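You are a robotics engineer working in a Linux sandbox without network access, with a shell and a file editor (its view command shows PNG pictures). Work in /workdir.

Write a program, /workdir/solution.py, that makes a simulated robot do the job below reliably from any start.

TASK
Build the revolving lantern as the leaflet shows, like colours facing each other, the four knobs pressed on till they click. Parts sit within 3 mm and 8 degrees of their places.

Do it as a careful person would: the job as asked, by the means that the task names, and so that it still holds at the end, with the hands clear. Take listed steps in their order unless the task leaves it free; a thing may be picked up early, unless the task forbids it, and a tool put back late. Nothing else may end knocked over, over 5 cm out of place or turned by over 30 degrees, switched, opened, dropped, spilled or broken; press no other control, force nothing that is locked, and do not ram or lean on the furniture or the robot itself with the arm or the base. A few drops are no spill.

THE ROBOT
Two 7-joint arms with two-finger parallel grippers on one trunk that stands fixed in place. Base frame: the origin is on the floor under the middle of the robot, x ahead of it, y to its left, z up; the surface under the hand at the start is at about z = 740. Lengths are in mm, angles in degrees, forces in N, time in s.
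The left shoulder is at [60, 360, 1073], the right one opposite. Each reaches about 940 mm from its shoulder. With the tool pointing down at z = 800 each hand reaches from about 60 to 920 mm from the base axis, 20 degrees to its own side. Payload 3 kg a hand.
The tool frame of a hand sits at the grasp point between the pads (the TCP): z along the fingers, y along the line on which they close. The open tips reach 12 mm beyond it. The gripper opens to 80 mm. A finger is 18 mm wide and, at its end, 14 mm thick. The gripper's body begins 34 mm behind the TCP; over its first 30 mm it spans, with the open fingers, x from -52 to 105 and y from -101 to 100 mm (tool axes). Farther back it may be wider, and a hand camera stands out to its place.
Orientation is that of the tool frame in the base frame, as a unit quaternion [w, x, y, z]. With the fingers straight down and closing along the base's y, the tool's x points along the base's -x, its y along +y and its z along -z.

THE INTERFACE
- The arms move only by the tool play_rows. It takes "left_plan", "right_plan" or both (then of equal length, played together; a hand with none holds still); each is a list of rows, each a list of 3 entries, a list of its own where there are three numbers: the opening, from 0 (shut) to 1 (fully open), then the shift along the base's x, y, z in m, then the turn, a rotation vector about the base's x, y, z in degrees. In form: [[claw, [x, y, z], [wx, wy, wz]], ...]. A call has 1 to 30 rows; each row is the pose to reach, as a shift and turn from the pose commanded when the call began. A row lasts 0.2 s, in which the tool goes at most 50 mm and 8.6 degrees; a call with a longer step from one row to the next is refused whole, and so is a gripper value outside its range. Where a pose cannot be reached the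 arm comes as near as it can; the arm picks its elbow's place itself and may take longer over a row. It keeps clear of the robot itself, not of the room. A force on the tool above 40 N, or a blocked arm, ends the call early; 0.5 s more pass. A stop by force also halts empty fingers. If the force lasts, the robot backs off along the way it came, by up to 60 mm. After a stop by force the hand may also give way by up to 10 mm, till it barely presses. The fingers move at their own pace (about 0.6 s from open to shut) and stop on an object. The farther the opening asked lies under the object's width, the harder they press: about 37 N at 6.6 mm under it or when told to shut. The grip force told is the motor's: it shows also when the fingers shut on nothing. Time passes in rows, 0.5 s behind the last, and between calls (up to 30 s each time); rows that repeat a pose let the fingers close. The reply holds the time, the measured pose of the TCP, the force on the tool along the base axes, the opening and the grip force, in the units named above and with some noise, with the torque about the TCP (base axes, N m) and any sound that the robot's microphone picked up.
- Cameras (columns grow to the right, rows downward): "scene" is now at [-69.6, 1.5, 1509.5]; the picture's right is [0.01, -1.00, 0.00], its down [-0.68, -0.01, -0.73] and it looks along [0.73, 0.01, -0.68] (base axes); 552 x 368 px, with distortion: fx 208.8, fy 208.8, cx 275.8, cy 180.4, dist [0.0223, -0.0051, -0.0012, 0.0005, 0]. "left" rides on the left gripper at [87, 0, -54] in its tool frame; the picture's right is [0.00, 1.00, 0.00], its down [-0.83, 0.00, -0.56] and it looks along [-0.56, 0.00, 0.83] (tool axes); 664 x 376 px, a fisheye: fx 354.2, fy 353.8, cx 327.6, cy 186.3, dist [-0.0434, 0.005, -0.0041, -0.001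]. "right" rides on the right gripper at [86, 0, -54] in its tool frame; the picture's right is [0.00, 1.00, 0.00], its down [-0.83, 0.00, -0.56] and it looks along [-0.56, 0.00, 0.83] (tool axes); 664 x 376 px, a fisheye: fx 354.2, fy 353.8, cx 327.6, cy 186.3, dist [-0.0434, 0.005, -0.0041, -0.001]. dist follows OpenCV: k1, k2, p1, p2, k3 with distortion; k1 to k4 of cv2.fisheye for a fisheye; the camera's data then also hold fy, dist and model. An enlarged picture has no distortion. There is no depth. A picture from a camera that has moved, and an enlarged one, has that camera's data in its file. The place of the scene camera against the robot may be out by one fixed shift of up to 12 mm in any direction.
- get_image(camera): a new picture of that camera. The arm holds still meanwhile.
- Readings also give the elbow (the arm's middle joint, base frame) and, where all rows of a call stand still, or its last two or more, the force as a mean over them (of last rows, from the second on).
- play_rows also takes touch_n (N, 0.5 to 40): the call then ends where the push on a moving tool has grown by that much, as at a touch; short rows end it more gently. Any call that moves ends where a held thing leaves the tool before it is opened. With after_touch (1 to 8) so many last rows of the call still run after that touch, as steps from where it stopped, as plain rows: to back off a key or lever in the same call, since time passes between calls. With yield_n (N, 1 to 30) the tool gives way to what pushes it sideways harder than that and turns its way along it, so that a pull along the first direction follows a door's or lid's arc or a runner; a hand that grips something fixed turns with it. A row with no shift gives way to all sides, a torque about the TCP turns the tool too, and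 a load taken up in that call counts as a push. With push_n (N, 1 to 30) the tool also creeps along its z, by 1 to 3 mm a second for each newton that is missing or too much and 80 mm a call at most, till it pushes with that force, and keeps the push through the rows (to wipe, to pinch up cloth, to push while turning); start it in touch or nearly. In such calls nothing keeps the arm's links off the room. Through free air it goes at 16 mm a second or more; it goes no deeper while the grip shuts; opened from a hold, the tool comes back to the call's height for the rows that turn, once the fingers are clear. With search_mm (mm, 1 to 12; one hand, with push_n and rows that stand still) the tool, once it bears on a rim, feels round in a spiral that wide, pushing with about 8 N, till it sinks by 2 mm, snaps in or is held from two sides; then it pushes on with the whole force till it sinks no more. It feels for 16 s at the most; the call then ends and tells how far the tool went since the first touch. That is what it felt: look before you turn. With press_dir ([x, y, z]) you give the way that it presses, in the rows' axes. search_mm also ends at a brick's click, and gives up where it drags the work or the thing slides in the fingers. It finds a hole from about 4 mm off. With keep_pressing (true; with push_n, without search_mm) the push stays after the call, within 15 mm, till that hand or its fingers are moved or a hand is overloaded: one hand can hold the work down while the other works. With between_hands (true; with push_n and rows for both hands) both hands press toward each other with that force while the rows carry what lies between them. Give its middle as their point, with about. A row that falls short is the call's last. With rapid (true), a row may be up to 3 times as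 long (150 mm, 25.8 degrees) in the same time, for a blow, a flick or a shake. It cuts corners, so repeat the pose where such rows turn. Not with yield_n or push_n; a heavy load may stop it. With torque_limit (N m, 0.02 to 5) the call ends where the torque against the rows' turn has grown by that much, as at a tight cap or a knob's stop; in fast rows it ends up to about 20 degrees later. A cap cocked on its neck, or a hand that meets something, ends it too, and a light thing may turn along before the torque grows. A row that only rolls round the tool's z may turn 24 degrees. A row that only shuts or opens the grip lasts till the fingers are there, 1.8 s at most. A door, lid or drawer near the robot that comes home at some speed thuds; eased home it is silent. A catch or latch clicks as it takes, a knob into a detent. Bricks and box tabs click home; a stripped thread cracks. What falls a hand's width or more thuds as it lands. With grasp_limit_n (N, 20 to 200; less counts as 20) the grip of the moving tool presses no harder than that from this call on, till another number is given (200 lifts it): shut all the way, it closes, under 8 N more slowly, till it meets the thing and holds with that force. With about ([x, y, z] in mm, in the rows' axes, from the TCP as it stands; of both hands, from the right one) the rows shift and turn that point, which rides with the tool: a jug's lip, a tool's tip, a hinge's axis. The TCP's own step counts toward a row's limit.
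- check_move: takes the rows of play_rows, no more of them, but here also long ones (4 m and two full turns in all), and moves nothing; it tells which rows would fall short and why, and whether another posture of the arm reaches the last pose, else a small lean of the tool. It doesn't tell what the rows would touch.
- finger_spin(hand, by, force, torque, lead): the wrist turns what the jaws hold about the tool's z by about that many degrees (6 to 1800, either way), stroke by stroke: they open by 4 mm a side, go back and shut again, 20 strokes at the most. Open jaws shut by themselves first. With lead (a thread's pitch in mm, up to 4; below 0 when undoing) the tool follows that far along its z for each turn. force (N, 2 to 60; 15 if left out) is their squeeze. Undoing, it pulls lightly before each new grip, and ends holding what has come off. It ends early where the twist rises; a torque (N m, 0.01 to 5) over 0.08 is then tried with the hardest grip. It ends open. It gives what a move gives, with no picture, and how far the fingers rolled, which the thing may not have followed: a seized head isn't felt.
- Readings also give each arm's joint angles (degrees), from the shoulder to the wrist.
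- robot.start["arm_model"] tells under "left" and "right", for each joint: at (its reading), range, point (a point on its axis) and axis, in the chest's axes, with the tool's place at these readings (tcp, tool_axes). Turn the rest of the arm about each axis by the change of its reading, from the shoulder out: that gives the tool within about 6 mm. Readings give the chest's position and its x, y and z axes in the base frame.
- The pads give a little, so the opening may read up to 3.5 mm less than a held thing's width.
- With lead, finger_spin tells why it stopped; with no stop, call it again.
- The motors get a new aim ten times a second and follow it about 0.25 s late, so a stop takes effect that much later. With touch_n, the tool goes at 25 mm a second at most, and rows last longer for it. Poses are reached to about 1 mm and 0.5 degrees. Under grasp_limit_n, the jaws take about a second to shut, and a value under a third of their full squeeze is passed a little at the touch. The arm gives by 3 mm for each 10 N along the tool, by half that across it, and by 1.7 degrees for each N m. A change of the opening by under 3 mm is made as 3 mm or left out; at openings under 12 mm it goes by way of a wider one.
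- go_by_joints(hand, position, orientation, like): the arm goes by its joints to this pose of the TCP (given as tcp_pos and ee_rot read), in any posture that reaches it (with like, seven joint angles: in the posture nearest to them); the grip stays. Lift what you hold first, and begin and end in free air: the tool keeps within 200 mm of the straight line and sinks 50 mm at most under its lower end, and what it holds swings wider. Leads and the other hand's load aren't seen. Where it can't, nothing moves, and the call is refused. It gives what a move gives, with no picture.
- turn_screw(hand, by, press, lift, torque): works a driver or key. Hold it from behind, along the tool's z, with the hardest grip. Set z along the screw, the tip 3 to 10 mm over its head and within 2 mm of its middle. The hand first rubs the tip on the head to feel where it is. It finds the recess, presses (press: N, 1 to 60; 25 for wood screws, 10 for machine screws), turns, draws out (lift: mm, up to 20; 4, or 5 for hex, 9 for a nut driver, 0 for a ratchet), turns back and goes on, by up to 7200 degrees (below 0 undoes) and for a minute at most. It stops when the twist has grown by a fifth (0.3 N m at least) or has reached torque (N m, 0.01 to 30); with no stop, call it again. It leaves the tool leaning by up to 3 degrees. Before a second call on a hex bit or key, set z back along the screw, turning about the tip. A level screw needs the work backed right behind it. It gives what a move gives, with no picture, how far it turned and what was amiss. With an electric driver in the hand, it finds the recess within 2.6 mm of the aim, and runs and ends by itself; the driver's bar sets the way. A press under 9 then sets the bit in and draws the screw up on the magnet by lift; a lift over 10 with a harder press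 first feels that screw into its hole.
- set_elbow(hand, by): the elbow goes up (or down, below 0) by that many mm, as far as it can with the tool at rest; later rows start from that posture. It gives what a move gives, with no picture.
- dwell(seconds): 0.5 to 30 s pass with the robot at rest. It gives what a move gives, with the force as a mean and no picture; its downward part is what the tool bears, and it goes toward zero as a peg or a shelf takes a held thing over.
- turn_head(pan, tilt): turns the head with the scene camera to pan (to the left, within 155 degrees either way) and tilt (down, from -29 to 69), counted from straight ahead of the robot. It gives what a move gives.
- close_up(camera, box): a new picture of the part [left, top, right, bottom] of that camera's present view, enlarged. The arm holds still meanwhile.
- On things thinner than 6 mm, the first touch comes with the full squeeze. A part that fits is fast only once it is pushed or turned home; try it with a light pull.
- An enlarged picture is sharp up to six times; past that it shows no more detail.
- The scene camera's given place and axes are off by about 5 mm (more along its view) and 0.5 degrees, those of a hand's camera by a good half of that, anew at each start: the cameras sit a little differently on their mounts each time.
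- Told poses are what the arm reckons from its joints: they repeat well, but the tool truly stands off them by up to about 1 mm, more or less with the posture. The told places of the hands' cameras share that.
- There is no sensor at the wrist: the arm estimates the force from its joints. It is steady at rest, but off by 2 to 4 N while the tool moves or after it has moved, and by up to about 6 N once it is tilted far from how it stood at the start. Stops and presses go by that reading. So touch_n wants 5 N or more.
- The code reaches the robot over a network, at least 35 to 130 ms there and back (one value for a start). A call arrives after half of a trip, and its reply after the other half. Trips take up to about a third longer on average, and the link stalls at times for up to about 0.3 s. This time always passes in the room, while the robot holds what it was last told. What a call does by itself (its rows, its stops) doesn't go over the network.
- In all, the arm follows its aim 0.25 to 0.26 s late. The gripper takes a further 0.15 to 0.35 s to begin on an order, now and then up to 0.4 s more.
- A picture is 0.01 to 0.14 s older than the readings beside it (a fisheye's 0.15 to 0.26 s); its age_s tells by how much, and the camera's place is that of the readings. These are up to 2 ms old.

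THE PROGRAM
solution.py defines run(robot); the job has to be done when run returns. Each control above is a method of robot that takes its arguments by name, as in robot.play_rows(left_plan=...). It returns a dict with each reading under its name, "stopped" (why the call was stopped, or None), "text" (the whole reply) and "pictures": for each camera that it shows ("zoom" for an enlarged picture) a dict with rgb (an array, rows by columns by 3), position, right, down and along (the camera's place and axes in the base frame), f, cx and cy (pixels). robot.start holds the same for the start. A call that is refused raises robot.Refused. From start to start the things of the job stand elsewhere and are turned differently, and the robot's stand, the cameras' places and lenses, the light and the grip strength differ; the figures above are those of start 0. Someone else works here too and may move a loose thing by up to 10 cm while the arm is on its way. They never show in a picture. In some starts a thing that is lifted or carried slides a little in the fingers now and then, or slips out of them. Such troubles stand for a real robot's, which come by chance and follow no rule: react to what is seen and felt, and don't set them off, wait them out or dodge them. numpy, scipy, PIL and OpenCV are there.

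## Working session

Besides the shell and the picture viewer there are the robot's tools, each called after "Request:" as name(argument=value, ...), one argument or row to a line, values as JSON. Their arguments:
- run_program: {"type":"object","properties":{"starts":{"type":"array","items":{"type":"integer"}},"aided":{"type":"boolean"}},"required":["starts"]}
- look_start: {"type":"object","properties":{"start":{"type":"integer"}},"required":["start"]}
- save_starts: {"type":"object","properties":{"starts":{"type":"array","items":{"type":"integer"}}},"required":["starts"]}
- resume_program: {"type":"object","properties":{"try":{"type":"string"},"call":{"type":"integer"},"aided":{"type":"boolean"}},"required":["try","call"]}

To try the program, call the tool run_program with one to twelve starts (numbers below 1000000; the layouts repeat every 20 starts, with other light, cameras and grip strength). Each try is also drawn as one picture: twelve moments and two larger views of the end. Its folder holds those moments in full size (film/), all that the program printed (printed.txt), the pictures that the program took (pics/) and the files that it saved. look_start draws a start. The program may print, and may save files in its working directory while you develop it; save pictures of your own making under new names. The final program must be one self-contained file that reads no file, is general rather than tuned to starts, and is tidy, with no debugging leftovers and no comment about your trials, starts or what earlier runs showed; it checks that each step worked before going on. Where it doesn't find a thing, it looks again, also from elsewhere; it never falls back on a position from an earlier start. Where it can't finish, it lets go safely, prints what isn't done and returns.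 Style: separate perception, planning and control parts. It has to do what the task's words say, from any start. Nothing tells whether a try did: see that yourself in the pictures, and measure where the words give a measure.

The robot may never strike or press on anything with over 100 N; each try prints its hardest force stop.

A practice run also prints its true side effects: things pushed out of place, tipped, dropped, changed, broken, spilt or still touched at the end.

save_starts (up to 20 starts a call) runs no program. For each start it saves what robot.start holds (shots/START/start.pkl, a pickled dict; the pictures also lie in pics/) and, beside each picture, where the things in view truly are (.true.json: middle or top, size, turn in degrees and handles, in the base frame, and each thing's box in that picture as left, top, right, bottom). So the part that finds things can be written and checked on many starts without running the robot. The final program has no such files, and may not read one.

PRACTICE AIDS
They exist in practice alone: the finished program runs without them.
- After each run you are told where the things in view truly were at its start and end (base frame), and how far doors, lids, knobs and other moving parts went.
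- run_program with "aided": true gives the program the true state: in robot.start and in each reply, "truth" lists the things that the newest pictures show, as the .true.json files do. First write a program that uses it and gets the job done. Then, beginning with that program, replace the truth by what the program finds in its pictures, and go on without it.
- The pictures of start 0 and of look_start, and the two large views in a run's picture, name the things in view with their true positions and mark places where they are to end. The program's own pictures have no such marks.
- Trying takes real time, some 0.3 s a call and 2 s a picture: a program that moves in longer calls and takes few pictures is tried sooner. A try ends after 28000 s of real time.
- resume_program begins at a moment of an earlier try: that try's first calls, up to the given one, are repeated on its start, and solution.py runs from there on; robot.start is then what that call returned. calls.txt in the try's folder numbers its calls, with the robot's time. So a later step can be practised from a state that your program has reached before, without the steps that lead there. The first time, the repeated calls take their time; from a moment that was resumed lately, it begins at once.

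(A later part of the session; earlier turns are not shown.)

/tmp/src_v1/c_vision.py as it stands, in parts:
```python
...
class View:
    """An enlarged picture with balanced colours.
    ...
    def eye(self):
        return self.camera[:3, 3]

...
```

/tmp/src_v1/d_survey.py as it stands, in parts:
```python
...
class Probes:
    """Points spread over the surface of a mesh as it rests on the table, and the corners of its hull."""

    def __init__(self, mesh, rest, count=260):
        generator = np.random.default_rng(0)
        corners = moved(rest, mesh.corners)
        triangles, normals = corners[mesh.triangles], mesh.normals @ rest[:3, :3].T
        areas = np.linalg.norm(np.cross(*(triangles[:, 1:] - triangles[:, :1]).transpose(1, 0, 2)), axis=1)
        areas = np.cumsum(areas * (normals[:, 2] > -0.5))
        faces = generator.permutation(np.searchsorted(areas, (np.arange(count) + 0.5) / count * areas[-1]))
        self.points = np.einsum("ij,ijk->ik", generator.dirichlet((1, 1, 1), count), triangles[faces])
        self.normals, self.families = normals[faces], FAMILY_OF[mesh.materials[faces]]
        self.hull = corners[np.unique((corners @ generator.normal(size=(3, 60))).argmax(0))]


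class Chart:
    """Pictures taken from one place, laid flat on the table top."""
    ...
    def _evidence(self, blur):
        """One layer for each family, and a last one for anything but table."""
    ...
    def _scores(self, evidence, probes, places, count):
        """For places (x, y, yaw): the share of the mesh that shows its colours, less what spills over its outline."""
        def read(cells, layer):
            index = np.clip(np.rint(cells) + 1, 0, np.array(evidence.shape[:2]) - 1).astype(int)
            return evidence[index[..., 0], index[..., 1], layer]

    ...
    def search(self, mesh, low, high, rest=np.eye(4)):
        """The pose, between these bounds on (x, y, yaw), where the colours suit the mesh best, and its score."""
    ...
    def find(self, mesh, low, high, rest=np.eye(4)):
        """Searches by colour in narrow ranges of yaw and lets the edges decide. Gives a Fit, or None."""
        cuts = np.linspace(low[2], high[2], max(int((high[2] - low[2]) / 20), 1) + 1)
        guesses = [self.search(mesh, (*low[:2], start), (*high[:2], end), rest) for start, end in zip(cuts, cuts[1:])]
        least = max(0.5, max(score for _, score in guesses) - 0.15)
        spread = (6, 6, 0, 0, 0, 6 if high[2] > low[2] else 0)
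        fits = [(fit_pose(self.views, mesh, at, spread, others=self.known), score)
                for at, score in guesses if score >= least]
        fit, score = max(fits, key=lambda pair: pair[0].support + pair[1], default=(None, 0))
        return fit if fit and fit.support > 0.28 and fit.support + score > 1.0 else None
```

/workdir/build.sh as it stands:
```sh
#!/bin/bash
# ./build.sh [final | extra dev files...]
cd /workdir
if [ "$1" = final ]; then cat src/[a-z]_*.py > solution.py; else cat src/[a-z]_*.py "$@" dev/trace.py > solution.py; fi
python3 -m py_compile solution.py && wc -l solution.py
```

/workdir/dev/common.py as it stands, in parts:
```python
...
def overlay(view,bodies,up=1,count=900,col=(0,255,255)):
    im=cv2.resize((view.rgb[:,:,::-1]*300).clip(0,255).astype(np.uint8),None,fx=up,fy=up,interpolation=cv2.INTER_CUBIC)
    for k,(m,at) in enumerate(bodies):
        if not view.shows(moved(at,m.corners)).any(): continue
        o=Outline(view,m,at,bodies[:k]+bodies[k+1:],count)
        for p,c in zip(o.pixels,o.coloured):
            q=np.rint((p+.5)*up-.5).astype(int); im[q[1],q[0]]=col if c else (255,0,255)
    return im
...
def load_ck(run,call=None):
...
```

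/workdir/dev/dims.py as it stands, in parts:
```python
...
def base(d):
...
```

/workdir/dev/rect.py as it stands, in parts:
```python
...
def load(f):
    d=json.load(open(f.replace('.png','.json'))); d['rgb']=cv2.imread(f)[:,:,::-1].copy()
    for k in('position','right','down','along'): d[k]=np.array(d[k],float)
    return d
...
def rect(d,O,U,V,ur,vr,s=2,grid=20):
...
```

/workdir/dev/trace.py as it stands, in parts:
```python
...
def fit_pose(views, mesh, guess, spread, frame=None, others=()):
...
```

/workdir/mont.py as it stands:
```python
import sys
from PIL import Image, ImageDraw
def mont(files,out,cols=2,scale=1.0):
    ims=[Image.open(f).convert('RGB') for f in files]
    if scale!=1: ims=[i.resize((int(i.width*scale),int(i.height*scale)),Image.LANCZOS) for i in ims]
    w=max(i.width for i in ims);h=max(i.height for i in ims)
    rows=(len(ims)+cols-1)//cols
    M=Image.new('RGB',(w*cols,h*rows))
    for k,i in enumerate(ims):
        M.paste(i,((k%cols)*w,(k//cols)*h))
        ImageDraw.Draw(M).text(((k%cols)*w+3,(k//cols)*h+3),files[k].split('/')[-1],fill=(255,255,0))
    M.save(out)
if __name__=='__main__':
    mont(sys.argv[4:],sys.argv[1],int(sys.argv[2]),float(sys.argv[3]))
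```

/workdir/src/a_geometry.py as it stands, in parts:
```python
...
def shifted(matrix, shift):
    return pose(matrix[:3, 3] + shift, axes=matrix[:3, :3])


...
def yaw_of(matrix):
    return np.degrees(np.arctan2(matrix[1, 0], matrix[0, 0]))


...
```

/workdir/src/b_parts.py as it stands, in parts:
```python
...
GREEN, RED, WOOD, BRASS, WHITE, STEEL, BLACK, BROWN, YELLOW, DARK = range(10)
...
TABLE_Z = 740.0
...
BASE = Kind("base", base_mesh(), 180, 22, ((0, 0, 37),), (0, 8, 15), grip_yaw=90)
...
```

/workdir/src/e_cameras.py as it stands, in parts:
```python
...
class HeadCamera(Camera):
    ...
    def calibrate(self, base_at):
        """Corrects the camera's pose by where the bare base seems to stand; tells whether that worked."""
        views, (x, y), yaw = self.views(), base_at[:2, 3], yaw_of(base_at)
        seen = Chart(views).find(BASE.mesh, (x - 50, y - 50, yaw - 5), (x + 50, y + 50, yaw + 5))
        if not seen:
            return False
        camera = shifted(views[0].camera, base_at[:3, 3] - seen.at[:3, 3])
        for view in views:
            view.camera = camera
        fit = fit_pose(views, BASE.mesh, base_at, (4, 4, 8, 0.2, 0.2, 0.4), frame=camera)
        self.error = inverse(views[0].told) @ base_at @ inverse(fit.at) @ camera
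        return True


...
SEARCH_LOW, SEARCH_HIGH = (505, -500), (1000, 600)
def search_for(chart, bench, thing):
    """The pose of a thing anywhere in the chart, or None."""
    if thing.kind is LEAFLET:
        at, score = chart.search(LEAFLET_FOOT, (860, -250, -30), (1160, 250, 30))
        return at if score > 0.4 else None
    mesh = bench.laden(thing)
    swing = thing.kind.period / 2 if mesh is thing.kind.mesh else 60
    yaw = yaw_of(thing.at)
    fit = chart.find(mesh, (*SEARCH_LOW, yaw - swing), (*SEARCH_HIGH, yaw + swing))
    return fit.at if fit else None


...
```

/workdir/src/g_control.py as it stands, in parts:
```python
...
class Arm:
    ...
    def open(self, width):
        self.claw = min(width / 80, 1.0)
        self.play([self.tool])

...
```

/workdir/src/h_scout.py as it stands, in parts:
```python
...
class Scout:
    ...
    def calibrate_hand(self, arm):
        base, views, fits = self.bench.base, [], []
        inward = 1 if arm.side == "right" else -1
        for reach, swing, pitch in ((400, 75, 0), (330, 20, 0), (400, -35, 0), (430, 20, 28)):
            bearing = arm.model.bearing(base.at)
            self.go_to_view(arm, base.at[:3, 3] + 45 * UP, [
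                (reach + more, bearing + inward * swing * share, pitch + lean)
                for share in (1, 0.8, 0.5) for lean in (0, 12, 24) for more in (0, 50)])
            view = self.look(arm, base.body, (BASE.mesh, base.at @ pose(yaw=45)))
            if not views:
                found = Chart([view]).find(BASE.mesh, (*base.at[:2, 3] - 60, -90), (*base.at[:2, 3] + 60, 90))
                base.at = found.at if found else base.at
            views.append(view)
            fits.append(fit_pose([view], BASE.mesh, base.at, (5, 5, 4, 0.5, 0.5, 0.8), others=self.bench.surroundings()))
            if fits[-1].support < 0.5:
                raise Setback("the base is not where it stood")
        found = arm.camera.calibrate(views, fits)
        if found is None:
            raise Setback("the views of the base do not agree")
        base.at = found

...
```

```bash
cd /workdir && ls runs; ls runs/017_start1 runs/017_start1/pics | head -80; ./lg 017 | cut -c1-170 | head -90; cat dev/common.py dev/vf.py
```

```text
002_start0
003_start0
004_start0
005_start0
006_start1
006_start15
007_start11
007_start17
007_start19
007_start2
007_start5
007_start7
008_start0
009_start0
010_start0
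010_start1
010_start20
011_start0
011_start1
012_start0
013_start0
014_start0
015_start0
016_start0
017_start1
runs/017_start1:
calls.txt
ck2.pkl
ck30.pkl
ck34.pkl
ck6.pkl
film
film.png
fits.pkl
log.txt
pics
printed.txt
solution.py

runs/017_start1/pics:
000_left.json
000_left.png
000_right.json
000_right.png
000_scene.json
000_scene.png
002_scene.json
002_scene.png
005_zoom.json
005_zoom.png
006_zoom.json
006_zoom.png
010_zoom.json
010_zoom.png
013_zoom.json
013_zoom.png
015_zoom.json
015_zoom.png
018_zoom.json
018_zoom.png
023_zoom.json
023_zoom.png
026_zoom.json
026_zoom.png
028_zoom.json
028_zoom.png
031_zoom.json
031_zoom.png
033_zoom.json
033_zoom.png
034_zoom.json
034_zoom.png
035_zoom.json
035_zoom.png
036_zoom.json
036_zoom.png
040_zoom.json
040_zoom.png
041_zoom.json
041_zoom.png
045_zoom.json
045_zoom.png
048_zoom.json
048_zoom.png
050_zoom.json
050_zoom.png
053_zoom.json
053_zoom.png
058_zoom.json
058_zoom.png
061_zoom.json
061_zoom.png
063_zoom.json
063_zoom.png
066_zoom.json
066_zoom.png
068_zoom.json
068_zoom.png
069_zoom.json
069_zoom.png
070_zoom.json
070_zoom.png
071_zoom.json
071_zoom.png
== CK 2 built 0 t0
look_round
 #3 L n5 c1.00 (48.9 -90.6 37.2) > (429.7 540.1 1080.1) w79.9 F(-0 -0 -0)
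 #4 R n9 c1.00 (-181.8 -199.6 43.4) > (429.7 -520.2 1079.6) w79.9 F(0 1 -1)
 F1 base [5, 6] sup 0.00 d (0.0 0.0 0.0 0.0 0.0 0.0) [0.0 0.0 0.0|0.0 t0.0]
 F2 lantern [5, 6] sup 0.00 d (0.0 0.0 0.0 0.0 0.0 0.0) [0.0 0.0 0.0|0.0 t0.0]
 F3 top [5, 6] sup 0.00 d (0.0 0.0 0.0 0.0 0.0 0.0) [0.0 0.0 0.0|0.0 t0.0]
 F4 lantern [5, 6] sup 0.00 d (0.0 0.0 0.0 0.0 0.0 0.0) [0.0 0.0 0.0|0.0 t0.0]
 F5 shadow wheel [5, 6] sup 0.00 d (0.0 0.0 0.0 0.0 0.0 0.0) [0.0 0.0 0.0|0.0 t0.0]
 F6 tea light [5, 6] sup 0.00 d (0.0 0.0 0.0 0.0 0.0 0.0) [0.0 0.0 0.0|0.0 t0.0]
 F7 tea light [5, 6] sup 0.00 d (0.0 0.0 0.0 0.0 0.0 0.0) [0.0 0.0 0.0|0.0 t0.0]
 F8 knob [5, 6] sup 0.00 d (0.0 0.0 0.0 0.0 0.0 0.0) [0.0 0.0 0.0|0.0 t0.0]
 F9 knob [5, 6] sup 0.00 d (0.0 0.0 0.0 0.0 0.0 0.0) [0.0 0.0 0.0|0.0 t0.0]
 F10 knob [5, 6] sup 0.00 d (0.0 0.0 0.0 0.0 0.0 0.0) [0.0 0.0 0.0|0.0 t0.0]
 F11 knob [5, 6] sup 0.00 d (0.0 0.0 0.0 0.0 0.0 0.0) [0.0 0.0 0.0|0.0 t0.0]
== CK 6 built 0 t0
calibrate
 calibrate_hand left
  #7 L n15 c1.00 (318.8 -361.5 -17.5) > (748.4 179.0 1063.2) w79.9 F(1 -0 0)
  #8 L n3 c1.00 (11.0 -12.5 -0.6) > (759.1 166.5 1061.5) w79.9 F(-0 -0 2)
  F12 base [9] sup 0.95 d (-0.2 -1.1 -2.4 0.2 -0.1 0.1) [722.4 44.3 737.6|5.4 t0.2]
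  #10 L n11 c1.00 (-106.0 -50.2 -57.5) > (654.1 116.2 1004.1) w79.9 F(1 0 1)
  F13 base [11] sup 0.84 d (-1.2 -2.1 -2.6 0.1 -0.1 0.0) [721.3 43.4 737.4|5.3 t0.1]
  #12 L n11 c1.00 (-68.1 -93.6 57.9) > (585.8 21.6 1062.0) w79.9 F(1 -1 1)
  F14 base [13] sup 0.92 d (-1.1 -2.7 -2.3 0.1 0.0 0.0) [721.5 42.7 737.7|5.3 t0.1]
  #14 L n12 c1.00 (-58.8 222.5 -83.3) > (526.9 244.5 979.2) w79.9 F(1 -1 0)
  F15 base [15] sup 0.58 d (-0.4 -2.6 -2.5 0.1 0.1 0.1) [722.2 42.8 737.5|5.4 t0.1]
 #16 L n7 c1.00 (39.7 21.5 102.8) > (566.9 265.9 1081.1) w79.9 F(0 -1 1)
 calibrate_hand right
  #17 R n15 c1.00 (300.0 390.5 -15.8) > (730.6 -128.8 1064.2) w79.9 F(-2 -2 -0)
  #18 R n4 c1.00 (31.0 40.4 -1.6) > (761.1 -89.1 1062.5) w79.9 F(1 -0 -2)
  F16 base [19] sup 0.92 d (1.0 -3.1 8.3 0.0 0.0 0.0) [722.0 35.9 748.3|5.3 t0.0]
  #20 R n11 c1.00 (-102.4 51.5 -58.3) > (659.0 -37.6 1004.3) w79.9 F(1 -1 0)
  F17 base [21] sup 0.81 d (-5.2 -0.2 6.9 0.1 0.0 0.1) [715.8 38.9 746.9|5.3 t0.2]
  #22 R n11 c1.00 (-75.5 86.4 57.9) > (583.7 48.9 1061.9) w79.9 F(1 -1 -3)
  F18 base [23] sup 0.94 d (-6.0 6.2 6.7 0.1 0.0 0.0) [715.0 45.2 746.7|5.3 t0.1]
  #24 R n12 c1.00 (-37.7 -226.3 -82.8) > (545.2 -177.3 979.5) w79.9 F(1 -0 0)
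  F19 base [25] sup 0.85 d (-4.8 0.1 2.1 0.1 -0.1 0.1) [716.2 39.1 742.1|5.3 t0.2]
 #26 R n7 c1.00 (32.2 -9.6 103.2) > (577.8 -186.7 1082.9) w79.9 F(-0 -2 -1)
 F20 lantern [27, 28] sup 0.75 d (0.2 -0.4 0.0 0.0 0.0 -0.1) [721.8 42.9 740.2|5.2 t0.0]
 SETBACK the head's camera does not see the base
== CK 30 built 0 t0
look_round
 #31 L n11 c1.00 (-136.9 274.1 -1.1) > (429.7 540.2 1080.9) w79.9 F(1 -2 -1)
 #32 R n12 c1.00 (-147.8 -333.3 -2.9) > (430.3 -520.5 1079.1) w79.9 F(0 -0 0)
 F21 base [33, 34] sup 0.36 d (9.2 -1.2 0.0 0.0 0.0 -0.1) [731.0 41.7 740.0|5.1 t0.0]
 F22 lantern [33, 34] sup 0.73 d (0 0.2 0.0 0.0 0.0 0.0) [875.5 335.9 740.0|6.5 t0.0]
 F23 top [33, 34] sup 0.83 d (-0.1 -0.1 0.0 0 0 0) [653.6 -232.4 740.0|-6.9 t0.0]
 F24 lantern [33, 34] sup 0.65 d (-0.2 0.1 0.0 0.0 0 0) [847.8 -279.1 740.0|-30.2 t0.0]
 F25 shadow wheel [33, 34] sup 0.96 d (0.0 0.2 0.0 0 0.0 0) [733.3 236.8 740.0|-0.0 t0.0]
 F26 tea light [33, 34] sup 0.74 d (0.0 0.2 0 0 0 0.0) [643.4 192.6 740.0|0.0 t0.0]
 F27 tea light [33, 34] sup 0.67 d (-0.1 0.2 0 0.0 0 0.0) [631.6 283.6 740.0|0.0 t0.0]
 F28 knob [33, 34] sup 0.92 d (0 0 0 0 0 0) [568.6 5.2 740.0|-0.0 t0.0]
 F29 knob [33, 34] sup 0.85 d (0.0 0.2 0 0 0 0.0) [573.6 146.5 740.0|0.0 t0.0]
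 F30 knob [33, 34] sup 1.00 d (0 0 0 0 0 0) [586.1 72.3 740.0|-0.0 t0.0]
 F31 knob [33, 34] sup 0.83 d (0 -0.1 0 0 0.0 0) [608.8 -65.8 740.0|-0.0 t0.0]
== CK 34 built 0 t0
calibrate
 calibrate_hand left
  #35 L n15 c1.00 (318.7 -361.5 -18.3) > (748.2 178.4 1062.0) w79.9 F(1 -1 1)
  #36 L n3 c1.00 (11.0 -12.5 -0.6) > (759.5 165.8 1061.6) w79.9 F(0 -0 -0)
  F32 base [37] sup 0.95 d (0.0 0.1 0.2 0.1 0.0 0) [722.6 43.0 740.2|5.3 t0.1]
  #38 L n11 c1.00 (-106.3 -51.8 -57.6) > (653.0 115.2 1004.3) w79.9 F(0 -2 1)
  F33 base [39] sup 0.83 d (-0.3 0.1 -0.4 0 0 0) [722.3 42.9 739.6|5.3 t0.0]
  #40 L n11 c1.00 (-67.1 -94.7 57.7) > (586.2 19.9 1062.2) w79.9 F(1 -0 0)
  F34 base [41] sup 0.92 d (-0.4 0.2 0.0 0.0 -0.1 0) [722.2 43.1 740.0|5.3 t0.1]
  #42 L n12 c1.00 (-58.6 222.3 -83.5) > (527.6 242.1 978.0) w79.9 F(1 -0 0)
  F35 base [43] sup 0.81 d (2.1 -2.0 -1.6 -0.1 -0.2 -0.1) [724.6 40.9 738.4|5.3 t0.2]
 #44 L n7 c1.00 (39.0 23.6 104.1) > (566.1 265.7 1082.1) w79.9 F(0 0 -2)
 calibrate_hand right
  #45 R n15 c1.00 (299.4 390.4 -15.2) > (729.0 -129.3 1064.5) w79.9 F(1 -1 -2)
  #46 R n4 c1.00 (31.0 40.4 -1.6) > (760.2 -89.0 1062.4) w79.9 F(-0 -1 -1)
  F36 base [47] sup 0.91 d (0.3 -0.8 1.7 0 0 0) [721.6 42.2 741.7|5.3 t0.1]
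  #48 R n11 c1.00 (-100.9 55.1 -58.2) > (659.3 -34.8 1004.7) w79.9 F(1 -1 -0)
  F37 base [49] sup 0.76 d (-0.1 -0.3 0.5 0.1 0.0 0) [721.2 42.7 740.5|5.3 t0.1]
  #50 R n11 c1.00 (-75.6 87.0 57.5) > (584.1 52.4 1061.8) w79.9 F(0 -1 -2)
  F38 base [51] sup 0.92 d (0 0.4 0.4 0.0 0.1 0) [721.3 43.4 740.4|5.3 t0.1]
  #52 R n12 c1.00 (-36.9 -226.6 -82.7) > (546.6 -173.9 979.3) w79.9 F(1 -1 -0)
  F39 base [53] sup 0.86 d (1.6 1.7 -0.6 0.1 0 -0.1) [722.9 44.7 739.4|5.3 t0.1]
 #54 R n7 c1.00 (30.9 -13.1 103.4) > (578.1 -187.6 1082.5) w79.9 F(-0 -1 -2)
 F40 lantern [55, 56] sup 0.70 d (-0.1 -0.1 0.0 0.0 0 0.0) [721.7 43.0 740.2|5.3 t0.0]
 SETBACK the head's camera does not see the base
#59 L n11 c1.00 (-136.1 274.3 -2.1) > (429.9 540.5 1079.8) w79.9 F(1 -2 1)
#60 R n12 c1.00 (-148.1 -332.4 -2.5) > (429.4 -520.0 1080.6) w79.9 F(0 1 -0)
cpu 26 wall 88
import sys,glob,json,pickle,time,os
sys.path.insert(0,'/workdir/dev'); import rect
for _f in sorted(glob.glob('/workdir/src/[a-z]_*.py')): exec(compile(open(_f).read(),_f,'exec'))
np.set_printoptions(precision=2,suppress=True,linewidth=200)
def overlay(view,bodies,up=1,count=900,col=(0,255,255)):
    im=cv2.resize((view.rgb[:,:,::-1]*300).clip(0,255).astype(np.uint8),None,fx=up,fy=up,interpolation=cv2.INTER_CUBIC)
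    for k,(m,at) in enumerate(bodies):
        if not view.shows(moved(at,m.corners)).any(): continue
        o=Outline(view,m,at,bodies[:k]+bodies[k+1:],count)
        for p,c in zip(o.pixels,o.coloured):
            q=np.rint((p+.5)*up-.5).astype(int); im[q[1],q[0]]=col if c else (255,0,255)
    return im
KINDS={'lantern base':BASE,'lantern post':POST,'lantern panel':RED_PANEL,'tea light':LIGHT,'lantern spindle':SPINDLE,'shadow wheel':WHEEL,'lantern top':TOP,'lantern knob':KNOB}
def truth(s):
    seen={}
    for f in glob.glob(f'/workdir/shots/{s}/pics/*.true.json'):
        for t in json.load(open(f))['things']: seen[(t['name'],tuple(t['centre']))]=t
    return [(KINDS[t['name']],pose(t['centre'][:2]+[t['foot_top_z'][0]],t['yaw']+(0 if 'panel' in t['name'] else 90))) for t in seen.values()]
def load_ck(run,call=None):
    d=glob.glob('/workdir/runs/'+run+'*')[0]
    if call is None: call=max(int(f.split('ck')[-1][:-4]) for f in glob.glob(d+'/ck*.pkl'))
    class U(pickle.Unpickler):
        def persistent_load(s,p):
            if p=='robot': return None
            if isinstance(p,str): return globals()[p]
            c=globals()[p[0]]; o=s.seen.setdefault(p[1],c.__new__(c))
            if p[2] is not None: vars(o).update(p[2])
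            return o
    u=U(open(f'{d}/ck{call}.pkl','rb')); u.seen={}; return u.load()
"""vf.py RUN_DIR F1 F2 ... [-u UP] [-c] : overlay of fits -> /tmp/m.png (-c crops round the fitted mesh)"""
exec(open('/workdir/dev/common.py').read())
def fits(run):
    out=[None]; f=open(run+'/fits.pkl','rb')
    try:
        while 1: out.append(pickle.load(f))
    except EOFError: return out
def dec(m): return globals()[m] if m=='HAND' else globals()[m].mesh if isinstance(m,str) else Mesh(*m)
def picfile(run,n):
    calls=[int(l.split()[0]) for l in open(run+'/calls.txt') if 'close_up' in l]
    files=sorted(glob.glob(run+'/pics/*_zoom.png'),key=lambda f:int(os.path.basename(f).split('_')[0]))
    off=int(open(run+'/offset').read()) if os.path.exists(run+'/offset') else 0
    return files[calls.index(n+off)-(len(calls)-len(files))]
def revive(run,r):
    V=[]
    for d in r['views']:
        v=View(rect.load(picfile(run,d['n'])),d['gains']); v.camera=d['camera']; v.blinds=[(dec(m),a) for m,a in d['blinds']]; v.n=d['n']; V.append(v)
    return V,dec(r['mesh']),[(dec(m),a) for m,a in r['others']]
def draw(v,mesh,at,others,crop,size=400,label=''):
    o=Outline(v,mesh,at,others,500); px=v.project(moved(at,mesh.corners)).clip(0,v.size)
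    lo,hi=(px.min(0)-15,px.max(0)+15) if crop else (np.zeros(2),v.size*1.)
    s=size/max((hi-lo).max(),40); c=(lo+hi)/2; A=np.array([[s,0,size/2-s*c[0]],[0,s,size/2-s*c[1]]])
    im=cv2.warpAffine((v.rgb[:,:,::-1]*330).clip(0,255).astype(np.uint8),A,(size,size),flags=cv2.INTER_CUBIC if s>1 else cv2.INTER_AREA)
    for p,k in zip(o.pixels,o.coloured):
        q=np.rint(A@[*p,1]).astype(int)
        if 0<=q.min() and q.max()<size: im[q[1],q[0]]=(255,255,0) if k else (255,0,255)
    cv2.putText(im,label,(2,12),0,.45,(0,255,255),1); return im
if __name__=='__main__':
    run=sys.argv[1] if '/' in sys.argv[1] else glob.glob('/workdir/runs/'+sys.argv[1]+'*')[0]; a=sys.argv[2:]; F=fits(run); ims=[]
    size=int(next((x[2:] for x in a if x.startswith('-s')),400))
    for k in [int(x) for x in a if x.isdigit()]:
        V,m,o=revive(run,F[k]); ims+=[draw(v,m,F[k]['at'],o,'-c' in a,size,f'F{k} #{v.n}') for v in V]
    rect.tile(ims,min(len(ims),1250//size),'/tmp/m.png')
```

```bash
cd /workdir && cat dev/mont.py | head -20; grep -n close_up runs/017_start1/calls.txt | sed -n 1,16p; python3 dev/mont.py /tmp/m.png 2 0.8 runs/017_start1/pics/035_zoom.png runs/017_start1/pics/036_zoom.png
```

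```text
5:5 5.6 s close_up
6:6 5.7 s close_up
9:9 18.6 s close_up
11:11 24.4 s close_up
13:13 27.5 s close_up
15:15 30.9 s close_up
19:19 38.3 s close_up
21:21 43.3 s close_up
23:23 46.5 s close_up
25:25 49.9 s close_up
27:27 52.3 s close_up
28:28 52.5 s close_up
29:29 52.9 s close_up
30:30 53.0 s close_up
33:33 59.5 s close_up
34:34 59.6 s close_upcat: dev/mont.py: No such file or directory
python3.13: can't open file '/workdir/dev/mont.py': [Errno 2] No such file or directory
```

View /tmp/m.png

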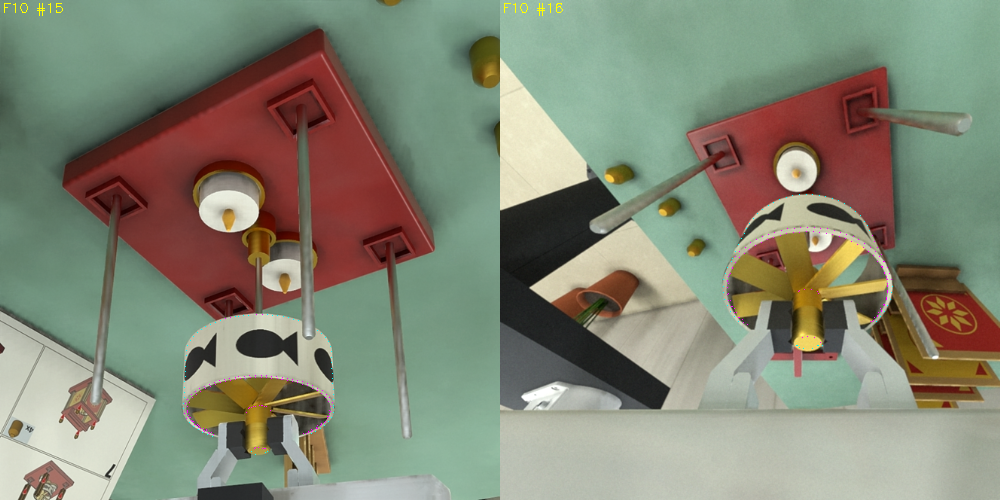

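```bash
cd /workdir && ls . dev; python3 mont.py /tmp/m.png 2 0.8 runs/017_start1/pics/035_zoom.png runs/017_start1/pics/036_zoom.png
```

```text
.:
__pycache__
build.sh
dev
lg
mont.py
pics
resume.sh
runs
shots
show_truth.py
solution.py
src
start0

dev:
common.py
dims.py
dims2.py
e1.py
e2.py
e3.py
e4.py
e5.py
f3.py
f4.py
feas.py
feas2.py
lib0.py
mat.py
rect.py
trace.py
vf.py
x1.py
```

View /tmp/m.png

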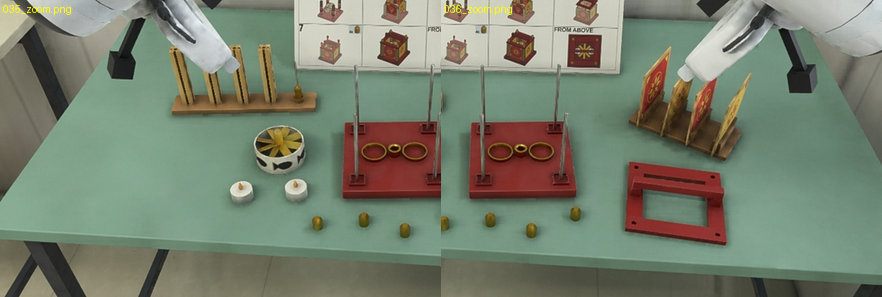

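```bash
cd /workdir && export OMP_NUM_THREADS=1 && cat > /tmp/t.py <<'E'
exec(open('/workdir/dev/common.py').read())
job=load_ck('017',30); g=job.scout.head.gains; print(g)
V=[View(rect.load(f'runs/017_start1/pics/{n}_zoom.png'),g) for n in ('035','036')]
ch=Chart(V); x,y,yaw=721.8,42.9,5.2
at,sc=ch.search(BASE.mesh,(x-50,y-50,yaw-5),(x+50,y+50,yaw+5)); print(at[:3,3],yaw_of(at),sc)
f=fit_pose(V,BASE.mesh,at,(6,6,0,0,0,6)); print(f.at[:3,3],f.support)
f2=fit_pose(V,BASE.mesh,f.at,(6,6,8,0,0,2)); print(f2.at[:3,3],f2.support)
im=np.hstack([overlay(V[0],[(BASE.mesh,f.at)],2)[100:500,600:],overlay(V[1],[(BASE.mesh,f.at)],2)[100:500,:500]]); cv2.imwrite('/tmp/m.png',im)
E
python3 /tmp/t.py
```

```text
[0.9  0.89 0.9 ]
[698.51  26.31 740.  ] 5.983649968362122 0.7234620512305626
[699.55  27.41 740.  ] 0.20891364902506965
[725.76  29.99 746.11] 0.9461756373937678
```

View /tmp/m.png

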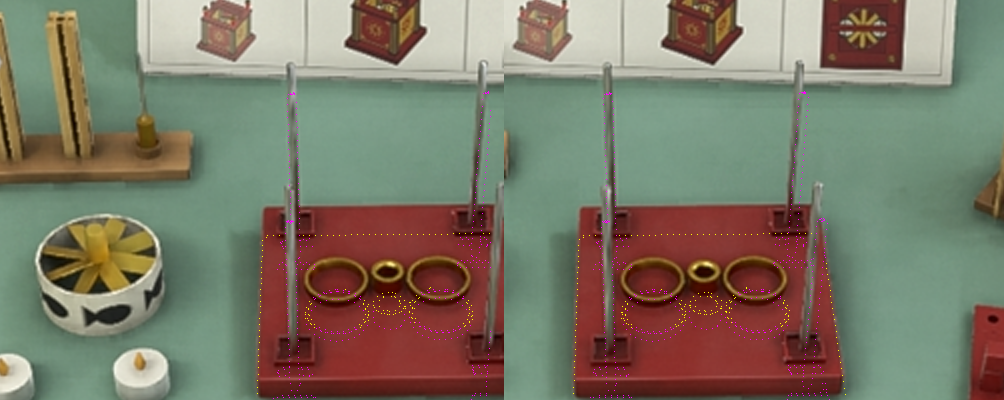

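```bash
cd /workdir && export OMP_NUM_THREADS=1 && cat >> /tmp/t.py <<'E'
pr=Probes(BASE.mesh,np.eye(4))
for b in (5,2,1):
  pl=np.array([(xx,29,5.5) for xx in range(680,760,6)],float)
  print(b,ch._scores(ch._evidence(b),pr,pl,None), ch._scores(ch._evidence(b),pr,pl,60))
cv2.imwrite('/tmp/m.png',cv2.resize((ch.shares[...,:3]*255).astype(np.uint8)[::-1,::-1],None,fx=1.5,fy=1.5))
E
python3 /tmp/t.py
```

```text
[0.9  0.89 0.9 ]
[698.51  26.31 740.  ] 5.983649968362122 0.7234620512305626
[699.55  27.41 740.  ] 0.20891364902506965
[725.76  29.99 746.11] 0.9461756373937678
5 [0.6  0.61 0.62 0.62 0.59 0.56 0.56 0.57 0.58 0.57 0.51 0.44 0.4  0.37] [0.62 0.64 0.64 0.63 0.6  0.57 0.57 0.6  0.62 0.6  0.53 0.45 0.41 0.37]
2 [0.63 0.65 0.65 0.65 0.62 0.59 0.58 0.6  0.62 0.63 0.54 0.47 0.42 0.37] [0.66 0.71 0.68 0.66 0.63 0.61 0.6  0.66 0.68 0.68 0.59 0.48 0.44 0.4 ]
1 [0.64 0.67 0.66 0.65 0.62 0.6  0.59 0.61 0.63 0.65 0.54 0.47 0.42 0.37] [0.68 0.72 0.69 0.67 0.64 0.63 0.6  0.67 0.69 0.71 0.62 0.49 0.46 0.41]
```

View /tmp/m.png

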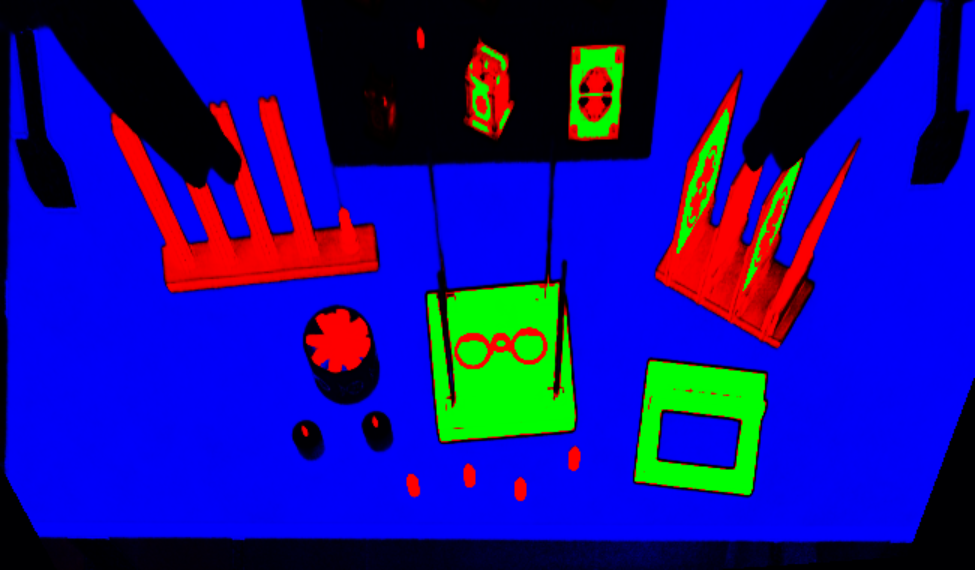

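```bash
cd /workdir && export OMP_NUM_THREADS=1 && python3 - <<'E'
import re
p='src/d_survey.py'; s=open(p).read()
s=s.replace('''    """Points spread over the surface of a mesh as it rests on the table, and the corners of its hull."""''','''    """Points spread over the surface of a mesh as it rests on the table, and the hull of its bulky pieces."""''')
s=s.replace('''        self.hull = corners[np.unique((corners @ generator.normal(size=(3, 60))).argmax(0))]''','''        bulk = triangles[mesh.materials != STEEL].reshape(-1, 3)
        self.hull = bulk[np.unique((bulk @ generator.normal(size=(3, 60))).argmax(0))]''')
s=s.replace('''        spread = (6, 6, 0, 0, 0, 6 if high[2] > low[2] else 0)''','''        spread = (6, 6, 3, 0, 0, 6 if high[2] > low[2] else 0)''')
s=s.replace('''        return fit if fit and fit.support > 0.28 and fit.support + score > 1.0 else None''','''        if not fit or fit.support < 0.28 or fit.support + score < 1.0:
            return None
        ray = fit.at[:3, 3] - self.eye
        return shifted(fit.at, ray * (TABLE_Z + rest[2, 3] - fit.at[2, 3]) / ray[2])''')
s=s.replace("lets the edges decide. Gives a Fit, or None.","lets the edges decide. Gives a pose, or None.")
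open(p,'w').write(s)
p='src/e_cameras.py'; s=open(p).read()
s=s.replace("        if not seen:\n","        if seen is None:\n").replace("seen.at[:3, 3]","seen[:3, 3]")
s=s.replace('''    fit = chart.find(mesh, (*SEARCH_LOW, yaw - swing), (*SEARCH_HIGH, yaw + swing))
    return fit.at if fit else None''','''    return chart.find(mesh, (*SEARCH_LOW, yaw - swing), (*SEARCH_HIGH, yaw + swing))''')
open(p,'w').write(s)
p='src/h_scout.py'; s=open(p).read()
s=s.replace("base.at = found.at if found else base.at","base.at = base.at if found is None else found")
open(p,'w').write(s)
E
sed -i 's/^f=fit_pose(V,BASE.mesh,at,(6,6,0,0,0,6))/print(ch.find(BASE.mesh,(x-50,y-50,yaw-5),(x+50,y+50,yaw+5))); f=fit_pose(V,BASE.mesh,at,(6,6,3,0,0,6))/' /tmp/t.py; python3 /tmp/t.py; ls runs/007_start2/pics runs/010_start1/pics runs/010_start20/pics | head -40; cat dev/x1.py | head -30
```

```text
[0.9  0.89 0.9 ]
[732.8   29.29 740.  ] 3.880172671454889 0.8518054960619255
[[  1.    -0.08   0.   732.39]
 [  0.08   1.     0.    30.3 ]
 [ -0.    -0.     1.   740.  ]
 [  0.     0.     0.     1.  ]]
[730.8   30.25 741.53] 0.9250720461095101
[729.96  30.21 742.33] 0.9137931034482759
5 [0.47 0.49 0.51 0.53 0.57 0.61 0.65 0.67 0.71 0.72 0.67 0.61 0.59 0.57] [0.5  0.53 0.54 0.55 0.58 0.62 0.66 0.71 0.74 0.75 0.69 0.62 0.59 0.58]
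2 [0.49 0.52 0.53 0.55 0.59 0.65 0.71 0.73 0.75 0.79 0.69 0.61 0.59 0.59] [0.52 0.57 0.56 0.56 0.61 0.67 0.73 0.78 0.81 0.84 0.74 0.63 0.62 0.61]
1 [0.48 0.52 0.54 0.55 0.6  0.67 0.73 0.75 0.77 0.81 0.69 0.62 0.6  0.59] [0.52 0.58 0.56 0.56 0.62 0.7  0.74 0.81 0.83 0.86 0.77 0.63 0.63 0.63]
runs/007_start2/pics:
000_left.json
000_left.png
000_right.json
000_right.png
000_scene.json
000_scene.png
005_scene.json
005_scene.png
006_zoom.json
006_zoom.png
007_zoom.json
007_zoom.png

runs/010_start1/pics:
000_left.json
000_left.png
000_right.json
000_right.png
000_scene.json
000_scene.png
005_scene.json
005_scene.png
006_zoom.json
006_zoom.png
007_zoom.json
007_zoom.png
011_zoom.json
011_zoom.png
014_zoom.json
014_zoom.png
016_zoom.json
016_zoom.png
019_zoom.json
019_zoom.png
024_zoom.json
024_zoom.png
027_zoom.json
027_zoom.png
029_zoom.json
def run(robot):
    j=Job(robot); j.survey()
    for side,y in(('left',420),('right',-400)):
        a=j.arms[side]; a.travel(j.relief(),pose((560,y,900),axes=tool_axes(0,-20)))
        for w in(80,30):
            a.open(w); a.camera._close_ups([(327-w*1.9-70,230,327+w*1.9+70,376)]); log('width',a.width)
        j.keep_watch(a)
    sp=next(p for p in j.bench.loose if p.kind is SPINDLE)
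    arm=j.arms['left']
    home=sp.at
    for k in range(3):
        t=plan_transfer(arm.model,j.relief(sp),sp,sp.at,30)
        j.pick(arm,sp,t); arm.play([arm.tool]*10); j.look(arm,(SPINDLE.mesh,arm.tool@arm.hold))
        arm.lower(27,[(10,30)],touch=5); j.let_go(arm); j.bench.loose.append(sp)
```

```bash
cd /workdir && ./build.sh
```

```text
1908 solution.py
```

Request:
run_program(
  starts=[1],
)

```text
start 1: the program ran to its end; ended at 806 s after 449 calls; force stops 0; side effects: moon knob2 is still touched; picture: runs/018_start1/film.png
truly, at the start (base frame, mm): lantern base middle [721.0, 43.0, 824.0], turned -85.0 degrees; lantern post middle [851.0, 455.0, 814.0], turned -84.0 degrees; lantern panel middle [874.0, -198.0, 808.0], turned -30.0 degrees; lantern post middle [857.0, 401.0, 814.0], turned -84.0 degrees; lantern panel middle [848.0, -243.0, 808.0], turned -30.0 degrees; lantern post middle [863.0, 347.0, 814.0], turned -84.0 degrees; lantern panel middle [826.0, -282.0, 808.0], turned -30.0 degrees; lantern post middle [869.0, 294.0, 814.0], turned -84.0 degrees; lantern panel middle [800.0, -326.0, 808.0], turned -30.0 degrees; tea light middle [631.0, 203.0, 757.0], turned -89.0 degrees; tea light middle [619.0, 293.0, 757.0], turned -83.0 degrees; lantern spindle middle [875.0, 240.0, 798.0], turned -84.0 degrees; shadow wheel middle [721.0, 248.0, 771.0], turned -99.0 degrees; lantern top middle [644.0, -218.0, 762.0], turned -97.0 degrees; lantern knob middle [563.0, 157.0, 751.0], turned -97.0 degrees; lantern knob middle [576.0, 84.0, 751.0], turned -80.0 degrees
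truly, at the end (base frame, mm): lantern base middle [696.0, 43.0, 824.0], turned -84.0 degrees; lantern post middle [637.0, -28.0, 824.0], turned -83.0 degrees; lantern panel middle [760.0, 50.0, 825.0], turned 96.0 degrees; lantern post middle [624.0, 101.0, 824.0], turned -86.0 degrees; lantern panel middle [689.0, 107.0, 825.0], turned 6.0 degrees; lantern post middle [767.0, -15.0, 824.0], turned -85.0 degrees; lantern panel middle [630.0, 38.0, 825.0], turned 96.0 degrees; lantern post middle [753.0, 114.0, 824.0], turned -173.0 degrees; lantern panel middle [702.0, -21.0, 825.0], turned 6.0 degrees; tea light middle [700.0, 8.0, 779.0], turned -142.0 degrees; tea light middle [692.0, 79.0, 779.0], turned 13.0 degrees; shadow wheel middle [696.0, 43.0, 838.0], turned -92.0 degrees; lantern top middle [697.0, 43.0, 908.0], turned -84.0 degrees; lantern knob middle [754.0, 114.0, 907.0], turned -102.0 degrees; lantern knob middle [430.0, 540.0, 1074.0], turned -51.0 degrees; lantern knob middle [558.0, 17.0, 751.0], turned -65.0 degrees
Setback: the lantern is not where it stood
Setback: the lantern is not where it stood
calls 449 cpu 65 wall 939
```

View /workdir/runs/018_start1/film.png

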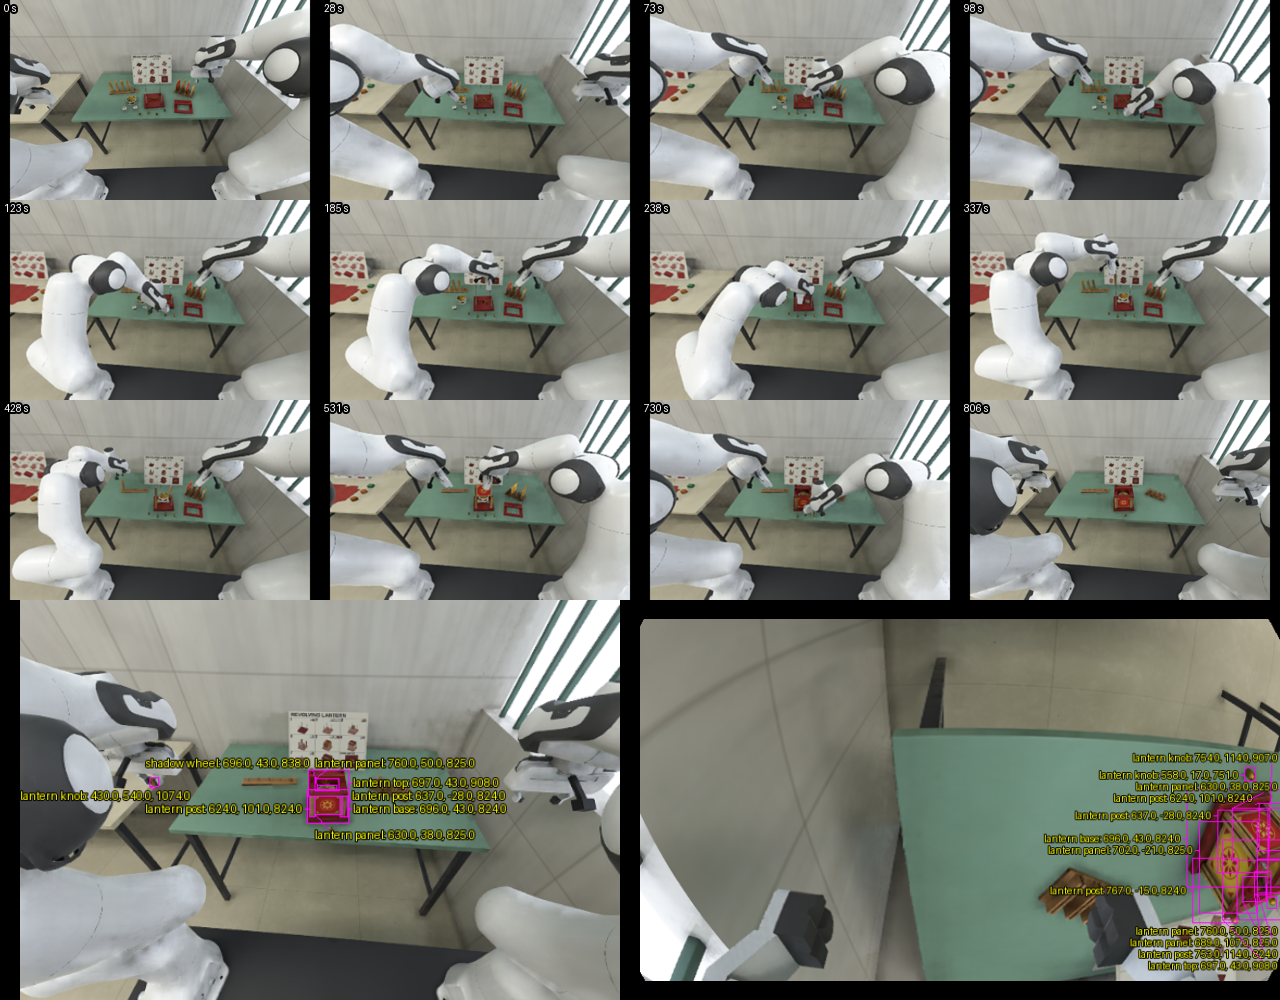

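```bash
cd /workdir && grep -n "== CK\|SETBACK\|WHY\|click\|thud\|^ *pick" runs/018_start1/log.txt | cut -c1-150
```

```text
1:== CK 2 built 0 t0
16:== CK 6 built 0 t0
42:== CK 30 built 0 t0
57:== CK 34 built 0 t0
64:== CK 36 built 0 t0
67:  pick right knob[598.5 -53.0 740.0|-0.0 t0.0] pitch -0 g[ 0.  0. 18.] ease 1.00/1.00
86:  pick left knob[575.7 84.6 740.0|0.0 t0.0] pitch -0 g[ 0.  0. 18.] ease 1.00/1.00
119:== CK 80 built 0 t0
121: pick left tea light[632.1 204.6 740.0|0.0 t0.0] pitch 4 g[ 0.  0. 22.] ease 0.99/0.33
155:== CK 106 built 1 t0
157: pick left tea light[619.6 295.1 740.0|0.0 t0.0] pitch 4 g[ 0.  0. 22.] ease 1.00/0.30
190:== CK 131 built 2 t0
192: pick left spindle[875.3 240.8 752.0|6.5 t0.0] pitch 20 g[ 0.  0. 80.] ease 0.55/0.98
222:== CK 153 built 3 t0
224: pick left shadow wheel[721.5 248.8 740.0|-0.0 t0.0] pitch -0 g[ 0.  0. 56.] ease 1.00/0.56
254:== CK 175 built 4 t0
256: pick left post[869.1 294.5 752.0|6.5 t0.0] pitch 20 g[  0.   0. 117.] ease 0.57/0.97
280:== CK 193 built 5 t0
282: pick left post[863.0 348.1 752.0|6.5 t0.0] pitch 15 g[  0.   0. 117.] ease 1.00/0.55
306:== CK 211 built 6 t0
308: pick left post[856.9 401.8 752.0|6.5 t0.0] pitch 20 g[  0.   0. 117.] ease 0.57/0.98
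331:== CK 228 built 7 t0
333: pick left post[850.8 455.4 752.0|6.5 t0.0] pitch 20 g[  0.   0. 117.] ease 1.00/0.98
357:== CK 246 built 8 t0
359: pick right red panel[874.9 -199.0 750.0|-30.2 t2.2] pitch 25 g[  0.   0. 106.] ease 0.85/0.54
387:== CK 266 built 9 t0
389: pick right red panel[826.5 -282.8 750.0|-30.2 t2.0] pitch 15 g[  0.   0. 106.] ease 0.55/0.97
448:== CK 310 built 10 t0
450: pick right yellow panel[850.6 -240.9 750.0|-30.2 t1.6] pitch 15 g[  0.   0. 106.] ease 0.98/0.98
480:== CK 332 built 11 t0
482: pick right yellow panel[802.5 -324.7 750.0|-30.1 t1.7] pitch 15 g[  0.   0. 106.] ease 0.98/0.99
511:== CK 353 built 12 t0
513: pick right top[643.1 -231.1 740.0|-6.5 t0.0] pitch -0 g[ 0.  0. 39.] ease 0.96/0.97
540:== CK 374 built 13 t0
542: pick left knob[562.9 158.4 740.0|-0.0 t0.0] pitch -0 g[ 0.  0. 18.] ease 1.00/1.00
576:== CK 400 built 14 t0
578: pick right knob[560.7 -59.3 740.0|30.1 t0.0] pitch -0 g[ 0.  0. 18.] ease 1.00/0.52
612:== CK 426 built 15 t0
614: pick left knob[539.9 79.6 740.0|-30.3 t0.0] pitch -0 g[ 0.  0. 18.] ease 1.00/0.99
629:  SETBACK the lantern is not where it stood
630:== CK 439 built 15 t0
638:== CK 443 built 15 t0
645:  SETBACK the lantern is not where it stood
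```

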